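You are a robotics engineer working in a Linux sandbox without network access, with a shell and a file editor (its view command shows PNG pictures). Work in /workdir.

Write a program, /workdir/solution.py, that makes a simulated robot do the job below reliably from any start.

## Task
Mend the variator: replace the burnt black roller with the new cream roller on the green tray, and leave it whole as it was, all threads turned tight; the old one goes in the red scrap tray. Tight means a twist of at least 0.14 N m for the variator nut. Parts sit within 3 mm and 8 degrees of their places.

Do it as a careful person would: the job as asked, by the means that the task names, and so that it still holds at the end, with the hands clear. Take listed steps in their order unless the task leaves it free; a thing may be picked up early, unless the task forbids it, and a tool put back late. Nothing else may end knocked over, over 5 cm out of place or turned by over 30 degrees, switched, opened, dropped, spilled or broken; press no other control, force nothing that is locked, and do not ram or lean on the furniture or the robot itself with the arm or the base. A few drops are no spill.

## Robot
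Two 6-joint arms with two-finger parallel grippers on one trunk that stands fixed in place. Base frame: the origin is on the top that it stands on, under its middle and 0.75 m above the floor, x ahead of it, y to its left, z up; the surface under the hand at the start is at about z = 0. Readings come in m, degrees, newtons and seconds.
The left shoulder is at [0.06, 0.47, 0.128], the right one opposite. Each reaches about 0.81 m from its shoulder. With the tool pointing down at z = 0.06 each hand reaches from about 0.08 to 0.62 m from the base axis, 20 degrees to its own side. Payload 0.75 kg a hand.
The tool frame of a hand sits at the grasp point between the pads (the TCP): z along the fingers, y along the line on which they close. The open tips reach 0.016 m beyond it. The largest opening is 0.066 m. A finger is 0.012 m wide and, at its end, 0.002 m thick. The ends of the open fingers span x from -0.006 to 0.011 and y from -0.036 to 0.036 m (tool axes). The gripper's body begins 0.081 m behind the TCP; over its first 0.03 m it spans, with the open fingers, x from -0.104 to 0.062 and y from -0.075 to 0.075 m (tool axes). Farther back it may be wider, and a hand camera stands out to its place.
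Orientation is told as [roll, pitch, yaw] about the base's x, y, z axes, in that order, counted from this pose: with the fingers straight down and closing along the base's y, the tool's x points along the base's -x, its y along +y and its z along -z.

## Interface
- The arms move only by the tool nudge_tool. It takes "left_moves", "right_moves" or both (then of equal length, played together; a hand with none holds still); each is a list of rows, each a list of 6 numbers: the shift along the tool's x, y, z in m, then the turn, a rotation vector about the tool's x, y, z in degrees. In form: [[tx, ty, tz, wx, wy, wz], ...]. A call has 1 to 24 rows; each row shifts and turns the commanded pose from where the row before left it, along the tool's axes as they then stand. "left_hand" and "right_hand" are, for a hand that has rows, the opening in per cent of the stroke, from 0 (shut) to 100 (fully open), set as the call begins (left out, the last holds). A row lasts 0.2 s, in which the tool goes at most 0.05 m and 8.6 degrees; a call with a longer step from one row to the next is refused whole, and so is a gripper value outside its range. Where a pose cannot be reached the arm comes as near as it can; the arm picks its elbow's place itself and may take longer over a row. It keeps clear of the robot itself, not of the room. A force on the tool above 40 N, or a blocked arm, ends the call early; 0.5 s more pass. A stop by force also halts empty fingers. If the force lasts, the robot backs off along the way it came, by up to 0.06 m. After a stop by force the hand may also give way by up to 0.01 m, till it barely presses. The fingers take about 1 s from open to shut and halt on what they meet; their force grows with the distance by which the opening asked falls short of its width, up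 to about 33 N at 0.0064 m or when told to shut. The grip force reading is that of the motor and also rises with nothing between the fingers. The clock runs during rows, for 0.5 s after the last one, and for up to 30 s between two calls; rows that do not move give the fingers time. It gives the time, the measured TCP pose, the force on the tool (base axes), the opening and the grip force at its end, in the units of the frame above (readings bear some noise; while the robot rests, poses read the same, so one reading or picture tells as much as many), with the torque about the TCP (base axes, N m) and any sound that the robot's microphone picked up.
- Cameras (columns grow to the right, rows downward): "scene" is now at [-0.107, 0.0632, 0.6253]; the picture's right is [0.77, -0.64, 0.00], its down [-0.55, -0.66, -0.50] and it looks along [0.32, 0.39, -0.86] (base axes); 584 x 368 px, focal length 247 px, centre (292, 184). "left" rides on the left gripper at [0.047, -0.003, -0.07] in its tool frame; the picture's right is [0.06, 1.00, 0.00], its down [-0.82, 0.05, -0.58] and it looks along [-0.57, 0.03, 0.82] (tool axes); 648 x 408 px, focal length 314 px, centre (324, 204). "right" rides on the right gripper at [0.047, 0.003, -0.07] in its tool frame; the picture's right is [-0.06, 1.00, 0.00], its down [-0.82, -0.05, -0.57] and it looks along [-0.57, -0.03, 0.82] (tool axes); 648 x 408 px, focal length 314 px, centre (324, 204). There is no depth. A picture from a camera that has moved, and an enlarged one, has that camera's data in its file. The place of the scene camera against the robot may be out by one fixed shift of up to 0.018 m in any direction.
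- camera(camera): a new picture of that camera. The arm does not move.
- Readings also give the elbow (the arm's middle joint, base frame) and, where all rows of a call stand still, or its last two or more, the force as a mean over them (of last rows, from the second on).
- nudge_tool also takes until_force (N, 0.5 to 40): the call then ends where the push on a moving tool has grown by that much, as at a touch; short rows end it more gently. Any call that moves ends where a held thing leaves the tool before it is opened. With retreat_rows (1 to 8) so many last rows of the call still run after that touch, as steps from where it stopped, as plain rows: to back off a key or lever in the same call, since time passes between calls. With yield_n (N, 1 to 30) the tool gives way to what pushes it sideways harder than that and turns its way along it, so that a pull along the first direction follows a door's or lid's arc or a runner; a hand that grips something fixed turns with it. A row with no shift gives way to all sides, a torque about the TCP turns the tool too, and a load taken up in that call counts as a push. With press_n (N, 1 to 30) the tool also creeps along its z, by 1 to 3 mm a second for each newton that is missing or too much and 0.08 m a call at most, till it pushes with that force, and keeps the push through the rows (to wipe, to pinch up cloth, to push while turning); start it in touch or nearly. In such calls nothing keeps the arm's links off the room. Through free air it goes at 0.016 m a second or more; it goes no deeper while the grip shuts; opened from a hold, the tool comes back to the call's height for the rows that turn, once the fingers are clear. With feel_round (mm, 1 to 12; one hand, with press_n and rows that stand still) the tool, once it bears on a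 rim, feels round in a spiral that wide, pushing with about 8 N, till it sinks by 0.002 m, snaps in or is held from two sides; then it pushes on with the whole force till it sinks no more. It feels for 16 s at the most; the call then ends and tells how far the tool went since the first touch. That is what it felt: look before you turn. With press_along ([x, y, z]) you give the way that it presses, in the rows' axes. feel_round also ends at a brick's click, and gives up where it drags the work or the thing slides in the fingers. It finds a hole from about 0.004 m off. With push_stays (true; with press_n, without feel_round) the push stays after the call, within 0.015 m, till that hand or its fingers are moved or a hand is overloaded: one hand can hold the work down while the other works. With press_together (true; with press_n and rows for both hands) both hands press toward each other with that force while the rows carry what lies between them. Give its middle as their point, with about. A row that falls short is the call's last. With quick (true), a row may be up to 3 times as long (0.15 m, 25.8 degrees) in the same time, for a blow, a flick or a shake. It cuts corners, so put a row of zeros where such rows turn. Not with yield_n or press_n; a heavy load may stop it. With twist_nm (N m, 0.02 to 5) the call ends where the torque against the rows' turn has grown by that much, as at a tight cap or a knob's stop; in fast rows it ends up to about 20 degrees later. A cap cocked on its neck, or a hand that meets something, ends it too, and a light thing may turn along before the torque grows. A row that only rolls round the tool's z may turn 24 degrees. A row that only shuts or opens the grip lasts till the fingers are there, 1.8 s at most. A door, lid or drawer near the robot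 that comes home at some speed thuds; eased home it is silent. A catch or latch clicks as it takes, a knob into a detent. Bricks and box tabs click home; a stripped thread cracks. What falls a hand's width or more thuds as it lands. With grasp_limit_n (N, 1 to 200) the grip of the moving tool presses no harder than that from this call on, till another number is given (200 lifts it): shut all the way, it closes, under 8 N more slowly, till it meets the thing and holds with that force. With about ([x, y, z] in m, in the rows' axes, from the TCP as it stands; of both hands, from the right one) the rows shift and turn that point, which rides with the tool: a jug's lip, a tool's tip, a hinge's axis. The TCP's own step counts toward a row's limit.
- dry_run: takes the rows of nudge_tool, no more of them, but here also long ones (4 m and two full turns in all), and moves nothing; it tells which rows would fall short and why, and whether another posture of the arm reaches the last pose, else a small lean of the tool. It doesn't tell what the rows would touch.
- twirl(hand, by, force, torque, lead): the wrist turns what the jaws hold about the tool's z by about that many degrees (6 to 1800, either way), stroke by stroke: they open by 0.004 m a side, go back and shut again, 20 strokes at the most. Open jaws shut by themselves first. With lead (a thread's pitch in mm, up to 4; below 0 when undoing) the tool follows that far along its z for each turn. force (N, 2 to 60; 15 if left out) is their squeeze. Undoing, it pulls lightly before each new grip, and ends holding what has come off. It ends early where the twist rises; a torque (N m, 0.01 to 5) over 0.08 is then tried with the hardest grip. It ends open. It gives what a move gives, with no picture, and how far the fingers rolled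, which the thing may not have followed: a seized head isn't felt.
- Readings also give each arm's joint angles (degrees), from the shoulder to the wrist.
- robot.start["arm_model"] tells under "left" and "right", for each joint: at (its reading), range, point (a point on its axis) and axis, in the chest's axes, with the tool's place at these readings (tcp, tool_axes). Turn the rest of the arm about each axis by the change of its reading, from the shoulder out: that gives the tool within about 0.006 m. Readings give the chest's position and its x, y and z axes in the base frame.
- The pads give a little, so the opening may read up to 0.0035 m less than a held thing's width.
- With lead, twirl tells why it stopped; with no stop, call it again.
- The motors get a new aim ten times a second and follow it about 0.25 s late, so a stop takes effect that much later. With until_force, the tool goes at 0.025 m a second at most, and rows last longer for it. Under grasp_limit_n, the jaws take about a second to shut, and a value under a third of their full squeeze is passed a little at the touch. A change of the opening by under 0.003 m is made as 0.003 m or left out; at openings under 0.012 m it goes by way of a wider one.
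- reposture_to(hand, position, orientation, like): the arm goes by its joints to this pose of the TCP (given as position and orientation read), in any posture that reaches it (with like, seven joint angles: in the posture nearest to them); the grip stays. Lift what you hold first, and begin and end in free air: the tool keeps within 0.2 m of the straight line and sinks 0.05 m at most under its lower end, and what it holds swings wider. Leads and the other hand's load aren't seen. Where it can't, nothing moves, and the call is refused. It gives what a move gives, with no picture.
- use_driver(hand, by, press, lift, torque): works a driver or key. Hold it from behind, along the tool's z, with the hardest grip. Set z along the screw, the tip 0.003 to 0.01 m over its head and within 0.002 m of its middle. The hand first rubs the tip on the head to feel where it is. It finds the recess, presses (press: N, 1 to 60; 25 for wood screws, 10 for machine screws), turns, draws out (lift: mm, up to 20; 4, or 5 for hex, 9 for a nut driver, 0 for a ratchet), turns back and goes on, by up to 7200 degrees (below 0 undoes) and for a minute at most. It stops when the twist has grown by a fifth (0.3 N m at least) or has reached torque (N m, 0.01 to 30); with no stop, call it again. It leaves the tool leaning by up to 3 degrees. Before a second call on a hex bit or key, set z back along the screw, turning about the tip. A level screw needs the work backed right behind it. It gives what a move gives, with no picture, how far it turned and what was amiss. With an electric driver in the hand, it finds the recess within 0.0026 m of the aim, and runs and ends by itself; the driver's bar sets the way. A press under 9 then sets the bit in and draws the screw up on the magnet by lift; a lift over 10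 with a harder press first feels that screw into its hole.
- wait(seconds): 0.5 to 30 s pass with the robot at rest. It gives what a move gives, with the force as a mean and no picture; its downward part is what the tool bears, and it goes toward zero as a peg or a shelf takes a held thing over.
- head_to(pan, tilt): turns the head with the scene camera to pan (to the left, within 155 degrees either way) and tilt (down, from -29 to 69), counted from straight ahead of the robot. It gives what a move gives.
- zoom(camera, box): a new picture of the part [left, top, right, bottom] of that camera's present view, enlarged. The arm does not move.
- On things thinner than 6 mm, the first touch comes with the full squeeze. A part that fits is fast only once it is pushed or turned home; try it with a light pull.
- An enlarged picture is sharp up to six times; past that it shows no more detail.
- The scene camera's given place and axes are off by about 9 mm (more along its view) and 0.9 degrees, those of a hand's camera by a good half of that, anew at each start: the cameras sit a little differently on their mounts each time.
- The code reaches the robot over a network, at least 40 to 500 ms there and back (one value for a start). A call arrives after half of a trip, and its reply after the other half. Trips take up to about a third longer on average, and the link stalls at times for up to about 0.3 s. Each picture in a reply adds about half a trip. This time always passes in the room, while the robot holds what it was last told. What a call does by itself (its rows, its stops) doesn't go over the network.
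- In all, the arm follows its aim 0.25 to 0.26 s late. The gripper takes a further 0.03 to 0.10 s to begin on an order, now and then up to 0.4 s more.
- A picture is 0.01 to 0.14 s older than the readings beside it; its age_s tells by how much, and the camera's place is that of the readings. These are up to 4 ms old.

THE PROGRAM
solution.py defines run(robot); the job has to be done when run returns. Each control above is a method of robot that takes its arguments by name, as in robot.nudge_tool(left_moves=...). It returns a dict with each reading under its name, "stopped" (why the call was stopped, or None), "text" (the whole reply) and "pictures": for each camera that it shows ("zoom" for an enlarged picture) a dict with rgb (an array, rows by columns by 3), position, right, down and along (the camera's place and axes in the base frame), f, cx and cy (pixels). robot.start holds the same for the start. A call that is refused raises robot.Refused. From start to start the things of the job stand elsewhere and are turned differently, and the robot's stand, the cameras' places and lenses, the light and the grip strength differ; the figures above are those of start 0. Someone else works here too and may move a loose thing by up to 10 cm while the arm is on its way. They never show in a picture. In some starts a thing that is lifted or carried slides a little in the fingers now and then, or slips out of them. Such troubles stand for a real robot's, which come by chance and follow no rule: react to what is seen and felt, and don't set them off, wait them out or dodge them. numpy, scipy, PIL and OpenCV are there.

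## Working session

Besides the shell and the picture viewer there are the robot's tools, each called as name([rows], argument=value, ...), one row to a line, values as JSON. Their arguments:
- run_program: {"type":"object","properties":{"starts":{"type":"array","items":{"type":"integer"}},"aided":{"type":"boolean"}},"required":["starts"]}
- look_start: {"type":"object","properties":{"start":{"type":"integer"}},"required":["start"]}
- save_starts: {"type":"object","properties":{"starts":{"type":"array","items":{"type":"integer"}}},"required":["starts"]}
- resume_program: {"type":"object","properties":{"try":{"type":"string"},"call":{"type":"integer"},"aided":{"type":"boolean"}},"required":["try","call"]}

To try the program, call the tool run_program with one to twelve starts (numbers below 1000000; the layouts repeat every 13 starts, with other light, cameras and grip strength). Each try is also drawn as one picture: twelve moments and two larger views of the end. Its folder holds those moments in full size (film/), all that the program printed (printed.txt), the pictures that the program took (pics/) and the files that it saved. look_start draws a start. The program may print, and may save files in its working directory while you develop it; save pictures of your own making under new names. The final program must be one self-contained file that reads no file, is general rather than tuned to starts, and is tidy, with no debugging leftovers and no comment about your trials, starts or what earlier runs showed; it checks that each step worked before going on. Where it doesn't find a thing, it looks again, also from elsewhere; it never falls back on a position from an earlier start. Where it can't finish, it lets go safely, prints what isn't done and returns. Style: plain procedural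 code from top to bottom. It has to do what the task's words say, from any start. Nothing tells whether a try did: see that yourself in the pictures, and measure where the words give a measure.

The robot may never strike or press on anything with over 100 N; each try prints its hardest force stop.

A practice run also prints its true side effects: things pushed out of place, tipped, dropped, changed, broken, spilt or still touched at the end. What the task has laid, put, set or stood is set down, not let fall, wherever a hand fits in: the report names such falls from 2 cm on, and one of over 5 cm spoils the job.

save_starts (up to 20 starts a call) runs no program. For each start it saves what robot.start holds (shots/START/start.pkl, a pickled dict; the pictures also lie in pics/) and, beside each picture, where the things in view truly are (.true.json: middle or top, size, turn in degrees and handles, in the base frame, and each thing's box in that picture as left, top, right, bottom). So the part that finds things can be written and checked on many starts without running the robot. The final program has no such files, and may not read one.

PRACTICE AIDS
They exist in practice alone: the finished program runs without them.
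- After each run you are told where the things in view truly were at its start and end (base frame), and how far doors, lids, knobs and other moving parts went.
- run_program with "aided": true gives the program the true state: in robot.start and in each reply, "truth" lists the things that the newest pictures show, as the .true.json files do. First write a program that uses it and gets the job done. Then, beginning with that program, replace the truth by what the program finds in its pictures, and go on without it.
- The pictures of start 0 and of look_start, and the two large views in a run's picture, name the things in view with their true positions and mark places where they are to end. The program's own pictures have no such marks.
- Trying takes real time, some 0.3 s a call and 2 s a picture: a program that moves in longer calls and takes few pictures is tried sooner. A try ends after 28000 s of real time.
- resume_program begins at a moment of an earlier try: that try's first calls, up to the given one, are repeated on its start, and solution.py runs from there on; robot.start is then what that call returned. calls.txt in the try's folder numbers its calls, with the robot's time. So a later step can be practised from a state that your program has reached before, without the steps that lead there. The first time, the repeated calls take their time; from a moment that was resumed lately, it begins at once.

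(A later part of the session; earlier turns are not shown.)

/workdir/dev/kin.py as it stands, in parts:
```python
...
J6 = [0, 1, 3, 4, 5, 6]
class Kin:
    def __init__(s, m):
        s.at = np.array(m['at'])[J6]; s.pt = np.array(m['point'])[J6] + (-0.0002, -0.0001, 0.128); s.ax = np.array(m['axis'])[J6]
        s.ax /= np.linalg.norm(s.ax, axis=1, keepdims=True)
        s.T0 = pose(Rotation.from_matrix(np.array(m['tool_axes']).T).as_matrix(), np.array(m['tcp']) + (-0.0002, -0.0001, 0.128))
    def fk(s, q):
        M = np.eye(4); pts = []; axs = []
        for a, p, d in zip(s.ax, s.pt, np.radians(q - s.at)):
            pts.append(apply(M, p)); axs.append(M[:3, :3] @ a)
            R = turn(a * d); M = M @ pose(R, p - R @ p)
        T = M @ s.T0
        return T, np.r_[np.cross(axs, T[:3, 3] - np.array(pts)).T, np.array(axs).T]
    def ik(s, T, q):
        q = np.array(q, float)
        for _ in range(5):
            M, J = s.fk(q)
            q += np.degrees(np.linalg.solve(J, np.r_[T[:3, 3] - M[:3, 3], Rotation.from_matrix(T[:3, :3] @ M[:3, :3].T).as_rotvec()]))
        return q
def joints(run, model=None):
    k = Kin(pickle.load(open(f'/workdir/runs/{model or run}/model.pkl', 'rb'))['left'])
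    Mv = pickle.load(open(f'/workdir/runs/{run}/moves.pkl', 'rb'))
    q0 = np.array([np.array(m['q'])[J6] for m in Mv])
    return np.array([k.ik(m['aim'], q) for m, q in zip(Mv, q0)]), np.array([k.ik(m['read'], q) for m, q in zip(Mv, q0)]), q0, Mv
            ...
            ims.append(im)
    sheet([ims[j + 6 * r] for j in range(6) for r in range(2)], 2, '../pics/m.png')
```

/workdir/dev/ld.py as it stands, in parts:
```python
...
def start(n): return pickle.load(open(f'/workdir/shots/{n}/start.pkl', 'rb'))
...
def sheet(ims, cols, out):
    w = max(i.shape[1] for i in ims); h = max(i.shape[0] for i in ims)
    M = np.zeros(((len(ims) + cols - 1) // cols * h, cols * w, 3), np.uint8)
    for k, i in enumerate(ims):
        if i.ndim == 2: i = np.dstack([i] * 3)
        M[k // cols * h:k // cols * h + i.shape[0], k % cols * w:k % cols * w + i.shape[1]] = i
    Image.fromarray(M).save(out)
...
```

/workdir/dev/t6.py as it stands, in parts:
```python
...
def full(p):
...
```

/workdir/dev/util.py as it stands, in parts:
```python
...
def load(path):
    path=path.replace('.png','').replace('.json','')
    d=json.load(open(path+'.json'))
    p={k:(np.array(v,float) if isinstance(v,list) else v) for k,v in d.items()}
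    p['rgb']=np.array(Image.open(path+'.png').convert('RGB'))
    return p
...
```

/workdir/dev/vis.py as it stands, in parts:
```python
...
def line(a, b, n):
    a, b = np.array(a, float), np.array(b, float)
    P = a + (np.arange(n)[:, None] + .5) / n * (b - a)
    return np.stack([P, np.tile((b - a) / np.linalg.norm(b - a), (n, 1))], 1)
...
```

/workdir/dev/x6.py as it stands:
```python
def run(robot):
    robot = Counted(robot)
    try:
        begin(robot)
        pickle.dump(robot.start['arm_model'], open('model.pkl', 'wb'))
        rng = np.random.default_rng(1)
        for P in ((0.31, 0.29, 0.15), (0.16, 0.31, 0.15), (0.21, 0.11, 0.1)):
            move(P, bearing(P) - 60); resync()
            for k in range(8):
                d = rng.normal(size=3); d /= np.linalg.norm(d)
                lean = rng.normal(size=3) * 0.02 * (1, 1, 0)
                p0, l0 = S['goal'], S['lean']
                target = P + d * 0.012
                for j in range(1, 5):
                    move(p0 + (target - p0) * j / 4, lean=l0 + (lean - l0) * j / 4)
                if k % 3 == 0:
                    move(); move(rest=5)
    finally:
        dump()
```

```bash
cd /workdir; for s in 1 3 7; do echo == $s; dev/L 019_start$s 170 | grep -v ^PIC | sed 's/TRUTH.*\(spacer collar[^;]*;\).*/T \1/' | grep -B22 -m1 TROUBLE; done
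```

```text
== 1
#269 t=314.1 at [181.7,299.8,16.1] sl [-0.4,-3.6,3.6] y-54.5/-0.1 l0.7 F [-1.2,2.0,0.3] Tz 0.06 w 0.0362 0.1
#270 t=315.7 at [183.6,297.7,16.0] sl [-1.9,2.1,0.1] y-54.5/-0.3 l0.8 F [-3.0,0.8,14.4] Tz -0.04 w 0.0238 33.2
T spacer collar [181.0,295.0,5.0] -109.0 0;
#271 t=317.5 at [180.8,303.4,34.3] sl [0.9,-3.6,6.9] y-54.5/-0.0 l0.9 F [0.2,0.6,-2.7] Tz -0.02 w 0.0238 33.0
FIT collar [178.9,306.1,19.0] off [1.1,-1.8,0.2] y-44.7 l1.7 q 0.57
IN HAND collar [5.3,-0.0,15.6] -> [3.4,0.0,15.6] l1.0
T spacer collar [178.0,301.0,23.0] -109.0 1;
#273 t=319.1 at [181.1,301.6,128.7] sl [0.6,-1.8,6.3] y-54.5/-0.0 l0.8 F [-0.3,-0.8,-3.5] Tz 0.0 w 0.0238 33.0
#274 t=320.6 at [300.5,314.3,131.6] sl [4.1,-2.3,3.4] y-33.5/-0.4 l0.3 F [-3.2,0.3,-0.8] Tz 0.04 w 0.0238 32.6
#275 t=321.6 at [308.0,309.5,117.8] sl [-0.6,0.6,-1.2] y-33.5/-0.3 l0.6 F [0.4,-0.1,1.6] Tz -0.05 w 0.0238 32.9
FIT collar [305.5,311.5,102.1] off [0.2,0.2,-0.1] y-24.0 l0.6 q 0.58
IN HAND collar [3.4,0.0,15.6] -> [3.5,0.0,15.4] l1.1
T spacer collar [306.0,309.0,106.0] -88.0 0;
FIT closed [304.4,312.0,-0.0] off [-0.1,0.0,-0.0] y-23.6 l0.1 q 0.69
#278 t=323.6 at [308.0,309.9,100.3] sl [-1.0,0.5,-1.0] y-33.5/-0.2 l0.7 F [0.2,-0.7,2.5] Tz -0.03 w 0.0238 32.8
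#279 t=324.6 at [309.1,309.6,93.2] sl [-2.5,0.9,-0.9] y-33.5/-0.2 l0.7 F [0.0,-0.7,0.5] Tz -0.02 w 0.0238 33.3
#280 t=325.3 at [307.5,310.9,90.1] sl [-2.1,-0.1,-0.4] y-33.5/-0.2 l0.6 F [0.6,-0.7,1.9] Tz -0.06 w 0.0238 32.8
#281 t=326.1 at [307.4,310.9,89.9] sl [-2.0,-0.9,-0.2] y-33.5/-0.2 l0.6 F [0.8,-0.1,1.4] Tz -0.02 w 0.0238 32.8
#282 t=326.9 at [307.3,310.6,88.7] sl [-1.8,-1.4,1.0] y-33.5/-0.1 l0.4 F [-0.7,0.1,1.4] Tz -0.01 w 0.0238 33.1
#283 t=327.9 at [308.0,309.7,86.2] sl [-2.5,-0.5,-2.5] y-33.5/-0.1 l0.8 F [-0.6,2.2,7.3] Tz 0.0 w 0.0238 33.2
FOOT 70.8
T spacer collar [306.0,309.0,75.0] -88.0 1;
TROUBLE put on the collar the collar does not go down to its seat
== 3
#269 t=383.9 at [104.3,168.5,24.5] sl [-3.2,0.5,-1.9] y-81.9/-0.1 l0.5 F [-0.2,-0.8,1.1] Tz -0.04 w 0.0363 0.0
#270 t=384.9 at [104.2,169.5,20.8] sl [-3.4,-0.2,-1.3] y-81.9/-0.1 l0.5 F [0.0,-0.7,2.2] Tz -0.01 w 0.0363 0.0
#271 t=385.9 at [104.0,169.4,17.6] sl [-3.5,-0.5,-0.4] y-81.9/-0.1 l0.5 F [0.2,-0.4,2.2] Tz -0.04 w 0.0363 0.2
#272 t=387.7 at [104.2,169.3,17.4] sl [-0.2,0.1,0.2] y-81.9/-0.1 l0.5 F [-1.1,-0.8,7.5] Tz 0.03 w 0.0238 31.7
T spacer collar [100.0,163.0,5.0] -121.0 0;
#273 t=389.5 at [104.7,175.0,34.1] sl [-0.7,-5.6,8.5] y-81.9/-0.2 l1.5 F [-0.1,-0.4,-2.8] Tz 0.0 w 0.0238 32.1
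FIT collar [104.2,178.4,17.1] off [0.2,-0.1,0.1] y-3.4 l2.4 q 0.59
IN HAND collar [3.2,-0.4,17.2] -> [2.8,-0.1,17.2] l0.9
T spacer collar [102.0,169.0,21.0] -121.0 1;
#275 t=391.7 at [104.2,173.0,125.2] sl [-0.2,-3.6,9.8] y-81.9/-0.2 l1.4 F [0.6,-0.2,-3.4] Tz 0.02 w 0.0238 31.8
#276 t=393.5 at [158.6,278.2,133.1] sl [-1.1,1.5,1.9] y-62.6/-0.2 l0.4 F [1.5,-2.4,0.3] Tz -0.01 w 0.0238 32.1
#277 t=394.8 at [160.3,277.8,119.0] sl [-1.4,-0.6,-0.8] y-62.6/-0.3 l0.6 F [0.0,-0.4,1.1] Tz -0.01 w 0.0238 31.7
FIT collar [159.3,280.4,101.6] off [0.1,0.2,-0.2] y15.8 l0.6 q 0.49
IN HAND collar [2.8,-0.1,17.2] -> [2.8,-0.0,17.3] l0.9
T spacer collar [161.0,274.0,106.0] -101.0 1;
FIT closed [158.0,280.1,-0.3] off [0.5,0.4,-0.3] y16.1 l0.1 q 0.70
#280 t=397.5 at [159.9,277.8,101.4] sl [-1.7,-0.8,-0.3] y-62.6/-0.3 l0.7 F [0.0,-0.7,1.7] Tz -0.02 w 0.0238 31.8
#281 t=398.7 at [160.3,276.9,94.5] sl [-2.5,-0.2,-0.6] y-62.6/-0.3 l0.7 F [0.4,-1.0,1.1] Tz -0.01 w 0.0238 32.0
#282 t=399.6 at [159.7,277.6,91.8] sl [-2.6,-0.4,-0.8] y-62.6/-0.3 l0.7 F [0.7,-0.2,1.9] Tz 0.0 w 0.0238 32.0
#283 t=400.9 at [159.7,277.5,87.1] sl [-2.6,-0.3,-1.8] y-62.6/-0.3 l0.7 F [1.8,0.0,7.5] Tz 0.03 w 0.0238 32.0
FOOT 69.8
T spacer collar [159.0,273.0,74.0] -102.0 1;
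TROUBLE put on the collar the collar does not go down to its seat
== 7
#111 t=160.9 at [223.5,252.8,127.7] sl [-0.9,-3.5,7.3] y-54.0/0.0 l1.0 F [0.1,-0.3,-2.0] Tz 0.02 w 0.0329 0.0
#112 t=162.6 at [298.9,346.9,133.1] sl [2.8,-2.2,1.9] y-27.4/-0.2 l0.3 F [-2.7,1.1,-0.7] Tz 0.04 w 0.037 0.1
#113 t=163.5 at [303.4,344.5,128.2] sl [-1.7,0.2,-3.2] y-27.4/-0.3 l0.6 F [0.7,0.3,2.2] Tz -0.01 w 0.037 0.1
FIT closed [302.3,345.8,0.3] off [0.6,1.1,0.3] y-25.4 l0.5 q 0.79
#115 t=165.3 at [306.9,343.6,101.8] sl [-1.8,-0.4,-2.8] y-27.4/0.2 l0.5 F [0.2,0.1,1.4] Tz 0.01 w 0.037 0.0
FIT closed [301.8,344.2,-0.1] off [-0.1,-0.6,-0.1] y-25.7 l0.1 q 0.77
#117 t=166.9 at [305.7,343.8,90.3] sl [-2.2,-1.3,-2.6] y-27.4/0.3 l0.6 F [0.5,0.6,1.5] Tz 0.02 w 0.037 0.0
#118 t=167.8 at [304.2,342.8,86.7] sl [-1.3,-1.2,-3.3] y-27.4/0.3 l0.5 F [-0.3,-0.2,1.6] Tz 0.02 w 0.037 0.0
#119 t=168.6 at [304.9,342.3,85.1] sl [-1.4,-0.7,-3.2] y-27.4/0.2 l0.5 F [0.1,0.5,2.0] Tz 0.02 w 0.037 0.1
#120 t=169.5 at [305.4,342.3,83.2] sl [-1.8,-0.4,-3.5] y-27.4/0.2 l0.5 F [-0.4,0.4,0.9] Tz 0.01 w 0.037 0.0
#121 t=171.2 at [304.9,342.5,82.9] sl [0.5,-0.2,0.3] y-27.4/0.1 l0.1 F [-1.0,0.4,-0.2] Tz 0.02 w 0.0235 33.5
T spacer collar [300.0,346.0,70.0] -86.0 0;
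#122 t=173.5 at [303.6,345.0,114.8] sl [1.8,-2.7,6.1] y-27.4/0.0 l1.0 F [1.0,-1.5,-3.6] Tz 0.01 w 0.0235 33.3
FIT collar [300.8,347.1,99.2] off [0.5,0.0,3.2] y-25.7 l1.6 q 0.59
IN HAND collar [3.6,0.2,18.9] -> [4.1,0.0,17.0] l1.0
T spacer collar [299.0,348.0,103.0] -86.0 1;
#124 t=174.7 at [304.1,345.1,128.9] sl [1.3,-2.8,6.1] y-27.4/0.0 l1.0 F [0.7,-1.0,-3.4] Tz -0.02 w 0.0235 33.3
#125 t=176.4 at [301.4,469.3,134.3] sl [-1.4,0.7,0.7] y0.0/-0.1 l0.1 F [3.5,0.0,-0.7] Tz 0.01 w 0.0235 33.5
#126 t=179.3 at [301.6,469.6,85.0] sl [-1.6,0.4,-2.7] y0.0/-0.3 l0.4 F [0.1,0.0,1.2] Tz 0.02 w 0.0235 33.2
#127 t=181.3 at [302.9,469.6,51.3] sl [-2.9,0.4,31.0] y0.0/0.0 l0.4 F [-0.3,-0.3,1.9] Tz 0.01 w 0.0 25.5 stopped in row 8 (left hand): the held thing left the tool; the c
AFRESH
#128 t=182.2 at [302.3,469.2,50.0] sl [0.6,0.4,1.3] y0.0/0.1 l0.1 F [0.3,0.5,0.5] Tz 0.0 w 0.0 25.2
TROUBLE take off the collar the collar slipped out of the fingers
```

```bash
cd /workdir; dev/L 019_start8 170 | grep -v '^TRUTH'| grep -B16 -A22 -m1 TROUBLE; cd dev; cat > drift.py <<'EOF'
exec(open('ld.py').read())
J6 = [0, 1, 3, 4, 5, 6]
src=open('kin.py').read(); exec(src[src.index('class Kin'):src.index('def joints')])
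run=sys.argv[1]
k=Kin(start(int(run.split('start')[1])%53)['arm_model']['left'])
Mv=pickle.load(open(f'../runs/{run}/moves.pkl','rb'))
q0=np.array([np.array(m['q'])[J6] for m in Mv])
c=np.array([k.ik(m['aim'],q) for m,q in zip(Mv,q0)]); q=np.array([k.ik(m['read'],q) for m,q in zip(Mv,q0)])
Js=[k.fk(x)[1] for x in q]
tau=np.array([J.T@np.r_[m['F'],m['T']] for J,m in zip(Js,Mv)])
s=np.radians(c-q)
n=90
K=-(tau[:n]*s[:n]).sum(0)/(s[:n]**2).sum(0); print('K',K.round(1))
d=-tau/K-s
D=np.array([J@x for J,x in zip(Js,d)])
ims=[]
for j in range(6):
    im=np.full((110,1400,3),255,np.uint8)
    for v in (-2,-1,0,1,2): cv2.line(im,(0,int(55-v*22)),(1400,int(55-v*22)),(200,200,200))
    for i in range(len(s)):
        cv2.circle(im,(4*i,int(55-D[i,j]*(22/0.002 if j<3 else 22/0.01))),2,(0,0,200),-1)
        if Mv[i]['stopped']: cv2.line(im,(4*i,0),(4*i,160),(255,0,0))
        if i%20==0: cv2.putText(im,'%d'%Mv[i]['clock'],(4*i,10),0,0.35,(0,0,0))
    ims.append(im)
sheet(ims,1,'../pics/m.png')
EOF
python drift.py 019_start1
```

```text
#159 t=246.2 at [145.7,310.6,132.6] sl [-3.2,1.1,2.4] y-62.5/-0.1 l0.7 F [1.1,-2.1,0.3] Tz 0.02 w 0.066 0.0
PIC 24 #160
FIT open [142.5,312.2,0.3] off [-0.1,0.5,0.3] y-9.7 l0.2 q 0.76
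PIC 25 #161
SHADES [np.float64(443.0),np.float64(600.0),np.float64(644.0),np.float64(653.0),np.float64(174.0),np.float64(618.0)]
#162 t=249.4 at [144.9,312.1,132.4] sl [-2.4,-0.4,2.4] y30.0/-0.6 l1.0 F [-1.3,0.5,-0.3] Tz -0.01 w 0.066 0.1
#163 t=250.8 at [122.0,288.4,131.0] sl [-2.2,-3.8,4.0] y50.3/-0.0 l0.9 F [0.7,1.9,-0.7] Tz -0.03 w 0.027 0.1
PIC 26 #164
FIT open [141.7,313.0,0.1] off [-1.1,0.7,0.1] y-9.7 l0.3 q 0.81
#165 t=253.3 at [123.7,287.5,74.0] sl [-2.2,0.1,-0.5] y50.3/-0.0 l0.5 F [0.0,0.1,1.6] Tz 0.06 w 0.027 0.0
PIC 27 #166
FIT open [141.5,312.1,-0.8] off [-0.8,-0.5,-0.8] y-10.1 l0.2 q 0.76
#167 t=255.5 at [123.2,287.8,63.3] sl [-4.0,-0.3,-0.9] y50.3/-0.0 l0.7 F [0.1,-1.5,1.3] Tz 0.04 w 0.027 0.1
#168 t=256.5 at [121.4,287.3,60.0] sl [-4.2,-0.1,-0.2] y50.3/0.1 l0.7 F [-0.2,0.1,2.3] Tz 0.07 w 0.027 0.2
#169 t=257.5 at [120.5,287.7,55.4] sl [-3.8,-0.5,0.1] y50.3/0.1 l0.7 F [-0.4,0.8,1.4] Tz 0.0 w 0.027 0.1
#170 t=259.2 at [121.6,287.9,54.3] sl [-1.1,-0.2,1.1] y50.3/-0.5 l0.7 F [-1.6,1.7,3.6] Tz -0.09 w 0.0215 33.2
TROUBLE put the burnt roller in the scrap tray the fingers did not close on the old roller
PIC 28 #171
PIC 29 #172
#173 t=261.7 at [122.7,288.6,54.1] sl [-1.1,-0.7,0.2] y50.3/-0.2 l0.7 F [-0.4,-0.2,1.9] Tz 0.0 w 0.0295 0.1
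#174 t=266.2 at [123.9,289.4,135.2] sl [-2.3,-1.5,4.8] y50.3/0.2 l1.3 F [-0.1,-0.1,-1.9] Tz 0.04 w 0.0295 0.1
#175 t=268.0 at [123.7,288.8,269.5] sl [-2.1,-0.9,4.1] y50.3/0.3 l0.9 F [-0.4,1.0,-1.7] Tz -0.01 w 0.0295 0.1
#176 t=270.1 at [122.4,287.7,270.8] sl [-0.8,0.2,2.8] y-45.8/0.4 l0.8 F [0.1,1.2,-1.5] Tz 0.02 w 0.0295 0.1
#177 t=273.2 at [325.9,489.4,273.6] sl [0.8,1.8,-0.0] y0.1/-0.1 l0.4 F [-2.2,-0.4,-1.3] Tz 0.01 w 0.0295 0.0
PIC 30 #178
TRAY green 0.72 [186.0,106.0,4.0]
TRAY red 0.72 [326.0,152.0,4.0]
STAND 0.17 [139.0,310.0,0.0]
#179 t=275.8 at [326.9,489.7,273.5] sl [-0.2,1.5,0.1] y-72.9/0.2 l0.3 F [-0.1,-1.1,-0.5] Tz 0.03 w 0.0295 0.0
#180 t=278.8 at [191.2,334.4,189.7] sl [-2.0,0.4,0.3] y-153.7/0.2 l0.5 F [1.8,-2.5,0.7] Tz -0.02 w 0.0655 0.1
PIC 31 #181
FIT open [144.6,312.7,-2.4] off [5.6,2.7,-2.4] y-6.9 l2.5 q 0.49
PIC 32 #182
FIT open [144.8,312.6,-2.3] off [5.8,2.6,-2.3] y-7.3 l2.5 q 0.51
TROUBLE put the burnt roller in the scrap tray the variator is not where it was
PIC 33 #183
PIC 34 #184
#185 t=282.6 at [191.6,334.3,189.0] sl [-0.4,0.1,0.7] y-153.7/-0.1 l0.5 F [-1.6,0.5,0.3] Tz -0.03 w 0.0655 0.1
#186 t=283.6 at [191.2,334.7,191.2] sl [0.0,-0.3,2.8] y-153.7/0.0 l0.5 F [-0.5,0.8,-2.0] Tz -0.02 w 0.0655 0.0
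K [-3.8 21.9 86.6 -3.5  6.3  0.9]
```

View /workdir/pics/m.png

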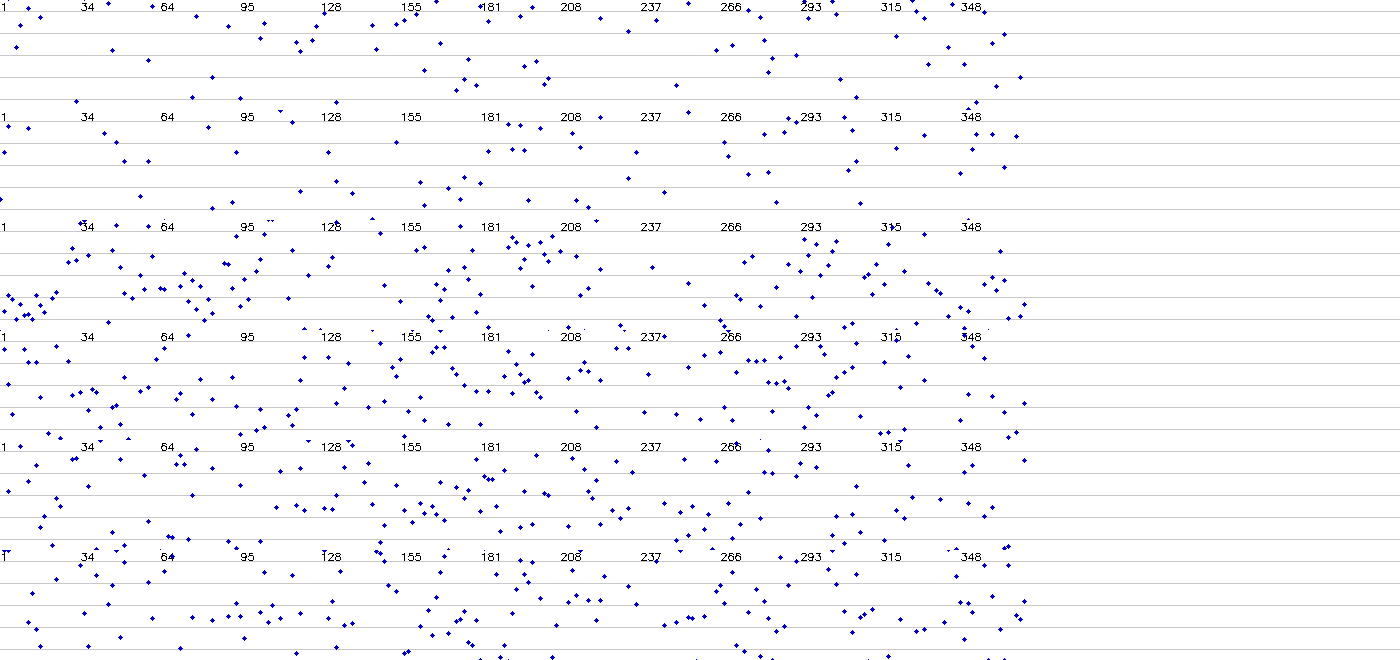

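```bash
cd /workdir/dev; cat > drift.py <<'EOF'
exec(open('ld.py').read())
for run in sys.argv[1:]:
    Mv=pickle.load(open(f'../runs/{run}/moves.pkl','rb'))
    out=[]
    for a,b in zip(Mv,Mv[1:]):
        d=b['read'][:3,3]-a['read'][:3,3]
        if d[2]<-0.004 and np.linalg.norm(d[:2])<0.004 and b['F'][2]<3:
            out.append('%d:%.1f'%(b['clock'],1000*(b['aim']-b['read'])[2,3]))
    print(run,*out)
EOF
python drift.py 019_start1 019_start3 019_start8; cd ..; dev/L 019_start1 150 'MARK take off the collar' 'MARK take off the ramp' | grep '^#'
```

```text
019_start1 13:-3.8 15:1.0 16:-3.1 17:-2.2 140:-2.6 141:-2.6 142:-2.2 152:-1.2 154:-1.9 155:-2.0 156:-1.6 166:-1.0 169:-1.8 170:-1.7 171:-1.5 180:-1.9 183:-2.4 183:-2.4 194:-1.3 196:-0.8 197:-1.2 198:-2.2 213:-1.7 215:-1.5 230:-1.5 232:-2.0 233:-1.3 234:-0.9 248:-1.2 250:-1.3 251:-0.6 263:-0.6 279:0.6 283:0.2 293:-0.8 294:-0.1 296:-0.3 297:-0.5 306:1.0 308:0.8 309:0.4 310:0.8 323:-1.0 324:-0.9 346:1.2 348:-0.6 349:-0.6 350:-0.4 374:-3.1
019_start3 17:-2.9 21:-0.9 23:-2.3 162:-2.0 164:-1.4 165:-1.1 176:-1.8 180:-1.3 196:-1.3 197:-0.7 198:-1.7 209:-0.6 211:-0.6 213:-0.8 233:-1.3 234:-0.9 236:-0.7 256:-2.1 257:-1.7 274:-2.6 276:-2.5 277:-3.3 279:-2.4 298:-2.1 300:-0.9 302:-2.3 303:-2.2 316:-0.7 318:-1.2 326:-0.2 339:-2.2 349:-2.0 350:-1.9 362:-1.1 363:-0.4 366:0.4 367:-0.1 382:-1.6 394:-0.8 397:-0.3 398:-0.6 427:0.1 428:0.1 429:0.3 430:0.0
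019_start8 18:-1.9 22:-1.6 23:-1.2 160:0.8 162:0.6 163:-0.1 173:0.4 177:-0.2 178:-0.8 196:-1.6 198:-1.9 199:-2.3 211:-0.9 215:0.0 231:-1.6 232:-1.2 233:-1.1 253:-0.5 255:-0.9 257:0.1 310:-1.8 312:-1.1 331:-3.7 334:-3.3 335:-2.8 355:-0.6 357:-1.2 359:-0.4 379:-1.6 401:-0.9 411:-3.4 412:-3.5 424:-1.2 426:-1.0 427:-1.2 430:-1.7 431:-1.5 444:-4.1 446:-3.4 448:-3.0 449:-3.1 459:-2.2 462:-2.1 463:-1.6 481:-0.8 483:-0.8 484:-0.9 502:-2.6 504:-2.8
#113 t=150.3 at [254.0,202.9,124.4] sl [-0.4,-2.8,10.6] y-54.9/-0.1 l1.2 F [0.0,0.7,-1.8] Tz 0.02 w 0.033 0.2
#114 t=151.9 at [306.4,310.9,131.6] sl [-1.9,1.6,3.4] y-32.8/0.0 l0.5 F [3.9,-1.9,0.8] Tz 0.02 w 0.037 0.2
#115 t=152.7 at [306.5,311.7,126.2] sl [-2.0,0.8,-1.2] y-32.8/-0.1 l0.3 F [1.1,-1.2,1.6] Tz 0.02 w 0.037 0.1
#117 t=154.1 at [309.6,310.3,100.9] sl [-2.0,0.0,-1.9] y-32.8/-0.1 l0.5 F [0.5,-0.2,1.9] Tz 0.0 w 0.037 0.1
#119 t=155.5 at [308.7,310.8,90.0] sl [-2.7,-0.2,-2.0] y-32.8/-0.0 l0.5 F [0.3,0.5,1.4] Tz -0.01 w 0.037 0.2
#120 t=156.2 at [308.3,310.6,85.4] sl [-3.2,-0.0,-1.6] y-32.8/-0.0 l0.5 F [-0.7,0.1,2.8] Tz 0.01 w 0.037 0.2
#121 t=157.0 at [306.8,310.5,83.7] sl [-2.3,0.2,-1.8] y-32.8/0.0 l0.4 F [0.6,-1.0,1.9] Tz 0.0 w 0.037 0.0
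#122 t=157.8 at [307.4,310.1,82.1] sl [-2.3,0.8,-1.9] y-32.8/-0.0 l0.5 F [0.5,0.5,2.2] Tz -0.01 w 0.037 0.0
#123 t=159.4 at [307.6,310.9,81.8] sl [-0.2,-0.8,0.3] y-32.8/0.0 l0.3 F [-1.9,0.5,0.2] Tz 0.0 w 0.0238 33.4
#124 t=161.5 at [306.3,311.8,111.6] sl [1.1,-1.7,8.2] y-32.8/0.0 l1.0 F [0.0,-0.2,-3.5] Tz 0.0 w 0.0238 33.0
#126 t=162.6 at [307.2,311.3,127.0] sl [0.2,-1.2,8.0] y-32.8/0.0 l1.0 F [-0.5,0.1,-2.4] Tz 0.02 w 0.0238 33.0
#127 t=164.1 at [185.8,299.6,132.9] sl [-5.8,0.4,2.1] y-54.8/0.2 l0.4 F [1.8,-2.5,-0.9] Tz 0.01 w 0.0238 33.4
#128 t=166.9 at [183.0,299.6,81.9] sl [-3.0,0.4,-1.0] y-54.8/-0.2 l0.6 F [0.7,-0.1,2.1] Tz 0.04 w 0.0238 33.4
#129 t=169.1 at [183.0,300.4,45.5] sl [-3.0,-0.4,-1.8] y-54.8/-0.1 l0.7 F [0.6,-0.4,1.0] Tz 0.0 w 0.0238 33.0
#130 t=170.2 at [183.4,299.7,30.9] sl [-3.4,0.3,-1.7] y-54.8/-0.1 l0.7 F [0.8,-0.8,1.4] Tz -0.01 w 0.0238 33.2
#131 t=171.2 at [183.7,299.5,24.8] sl [-3.7,0.5,-1.5] y-54.8/-0.1 l0.7 F [0.8,-0.3,1.1] Tz -0.01 w 0.0238 33.5
#132 t=172.0 at [183.6,298.6,21.4] sl [-3.6,1.4,-1.6] y-54.8/-0.2 l0.8 F [0.1,0.2,1.1] Tz 0.02 w 0.0238 33.2
#133 t=173.0 at [183.1,299.0,18.7] sl [-3.1,1.0,-1.8] y-54.8/-0.2 l0.7 F [-0.5,-1.6,2.1] Tz -0.02 w 0.0238 32.5
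#134 t=173.8 at [183.2,298.8,17.1] sl [-3.2,1.2,-2.9] y-54.8/-0.2 l0.7 F [-1.2,0.8,9.7] Tz -0.02 w 0.0238 32.8
#135 t=175.2 at [183.2,301.0,15.9] sl [0.0,-2.2,1.2] y-54.8/-0.2 l0.5 F [-0.7,1.8,-1.5] Tz 0.02 w 0.0357 0.2
#136 t=176.3 at [183.0,301.2,52.2] sl [0.2,-2.4,4.9] y-54.8/-0.3 l0.9 F [-0.3,0.1,-2.4] Tz -0.01 w 0.0357 0.2
```

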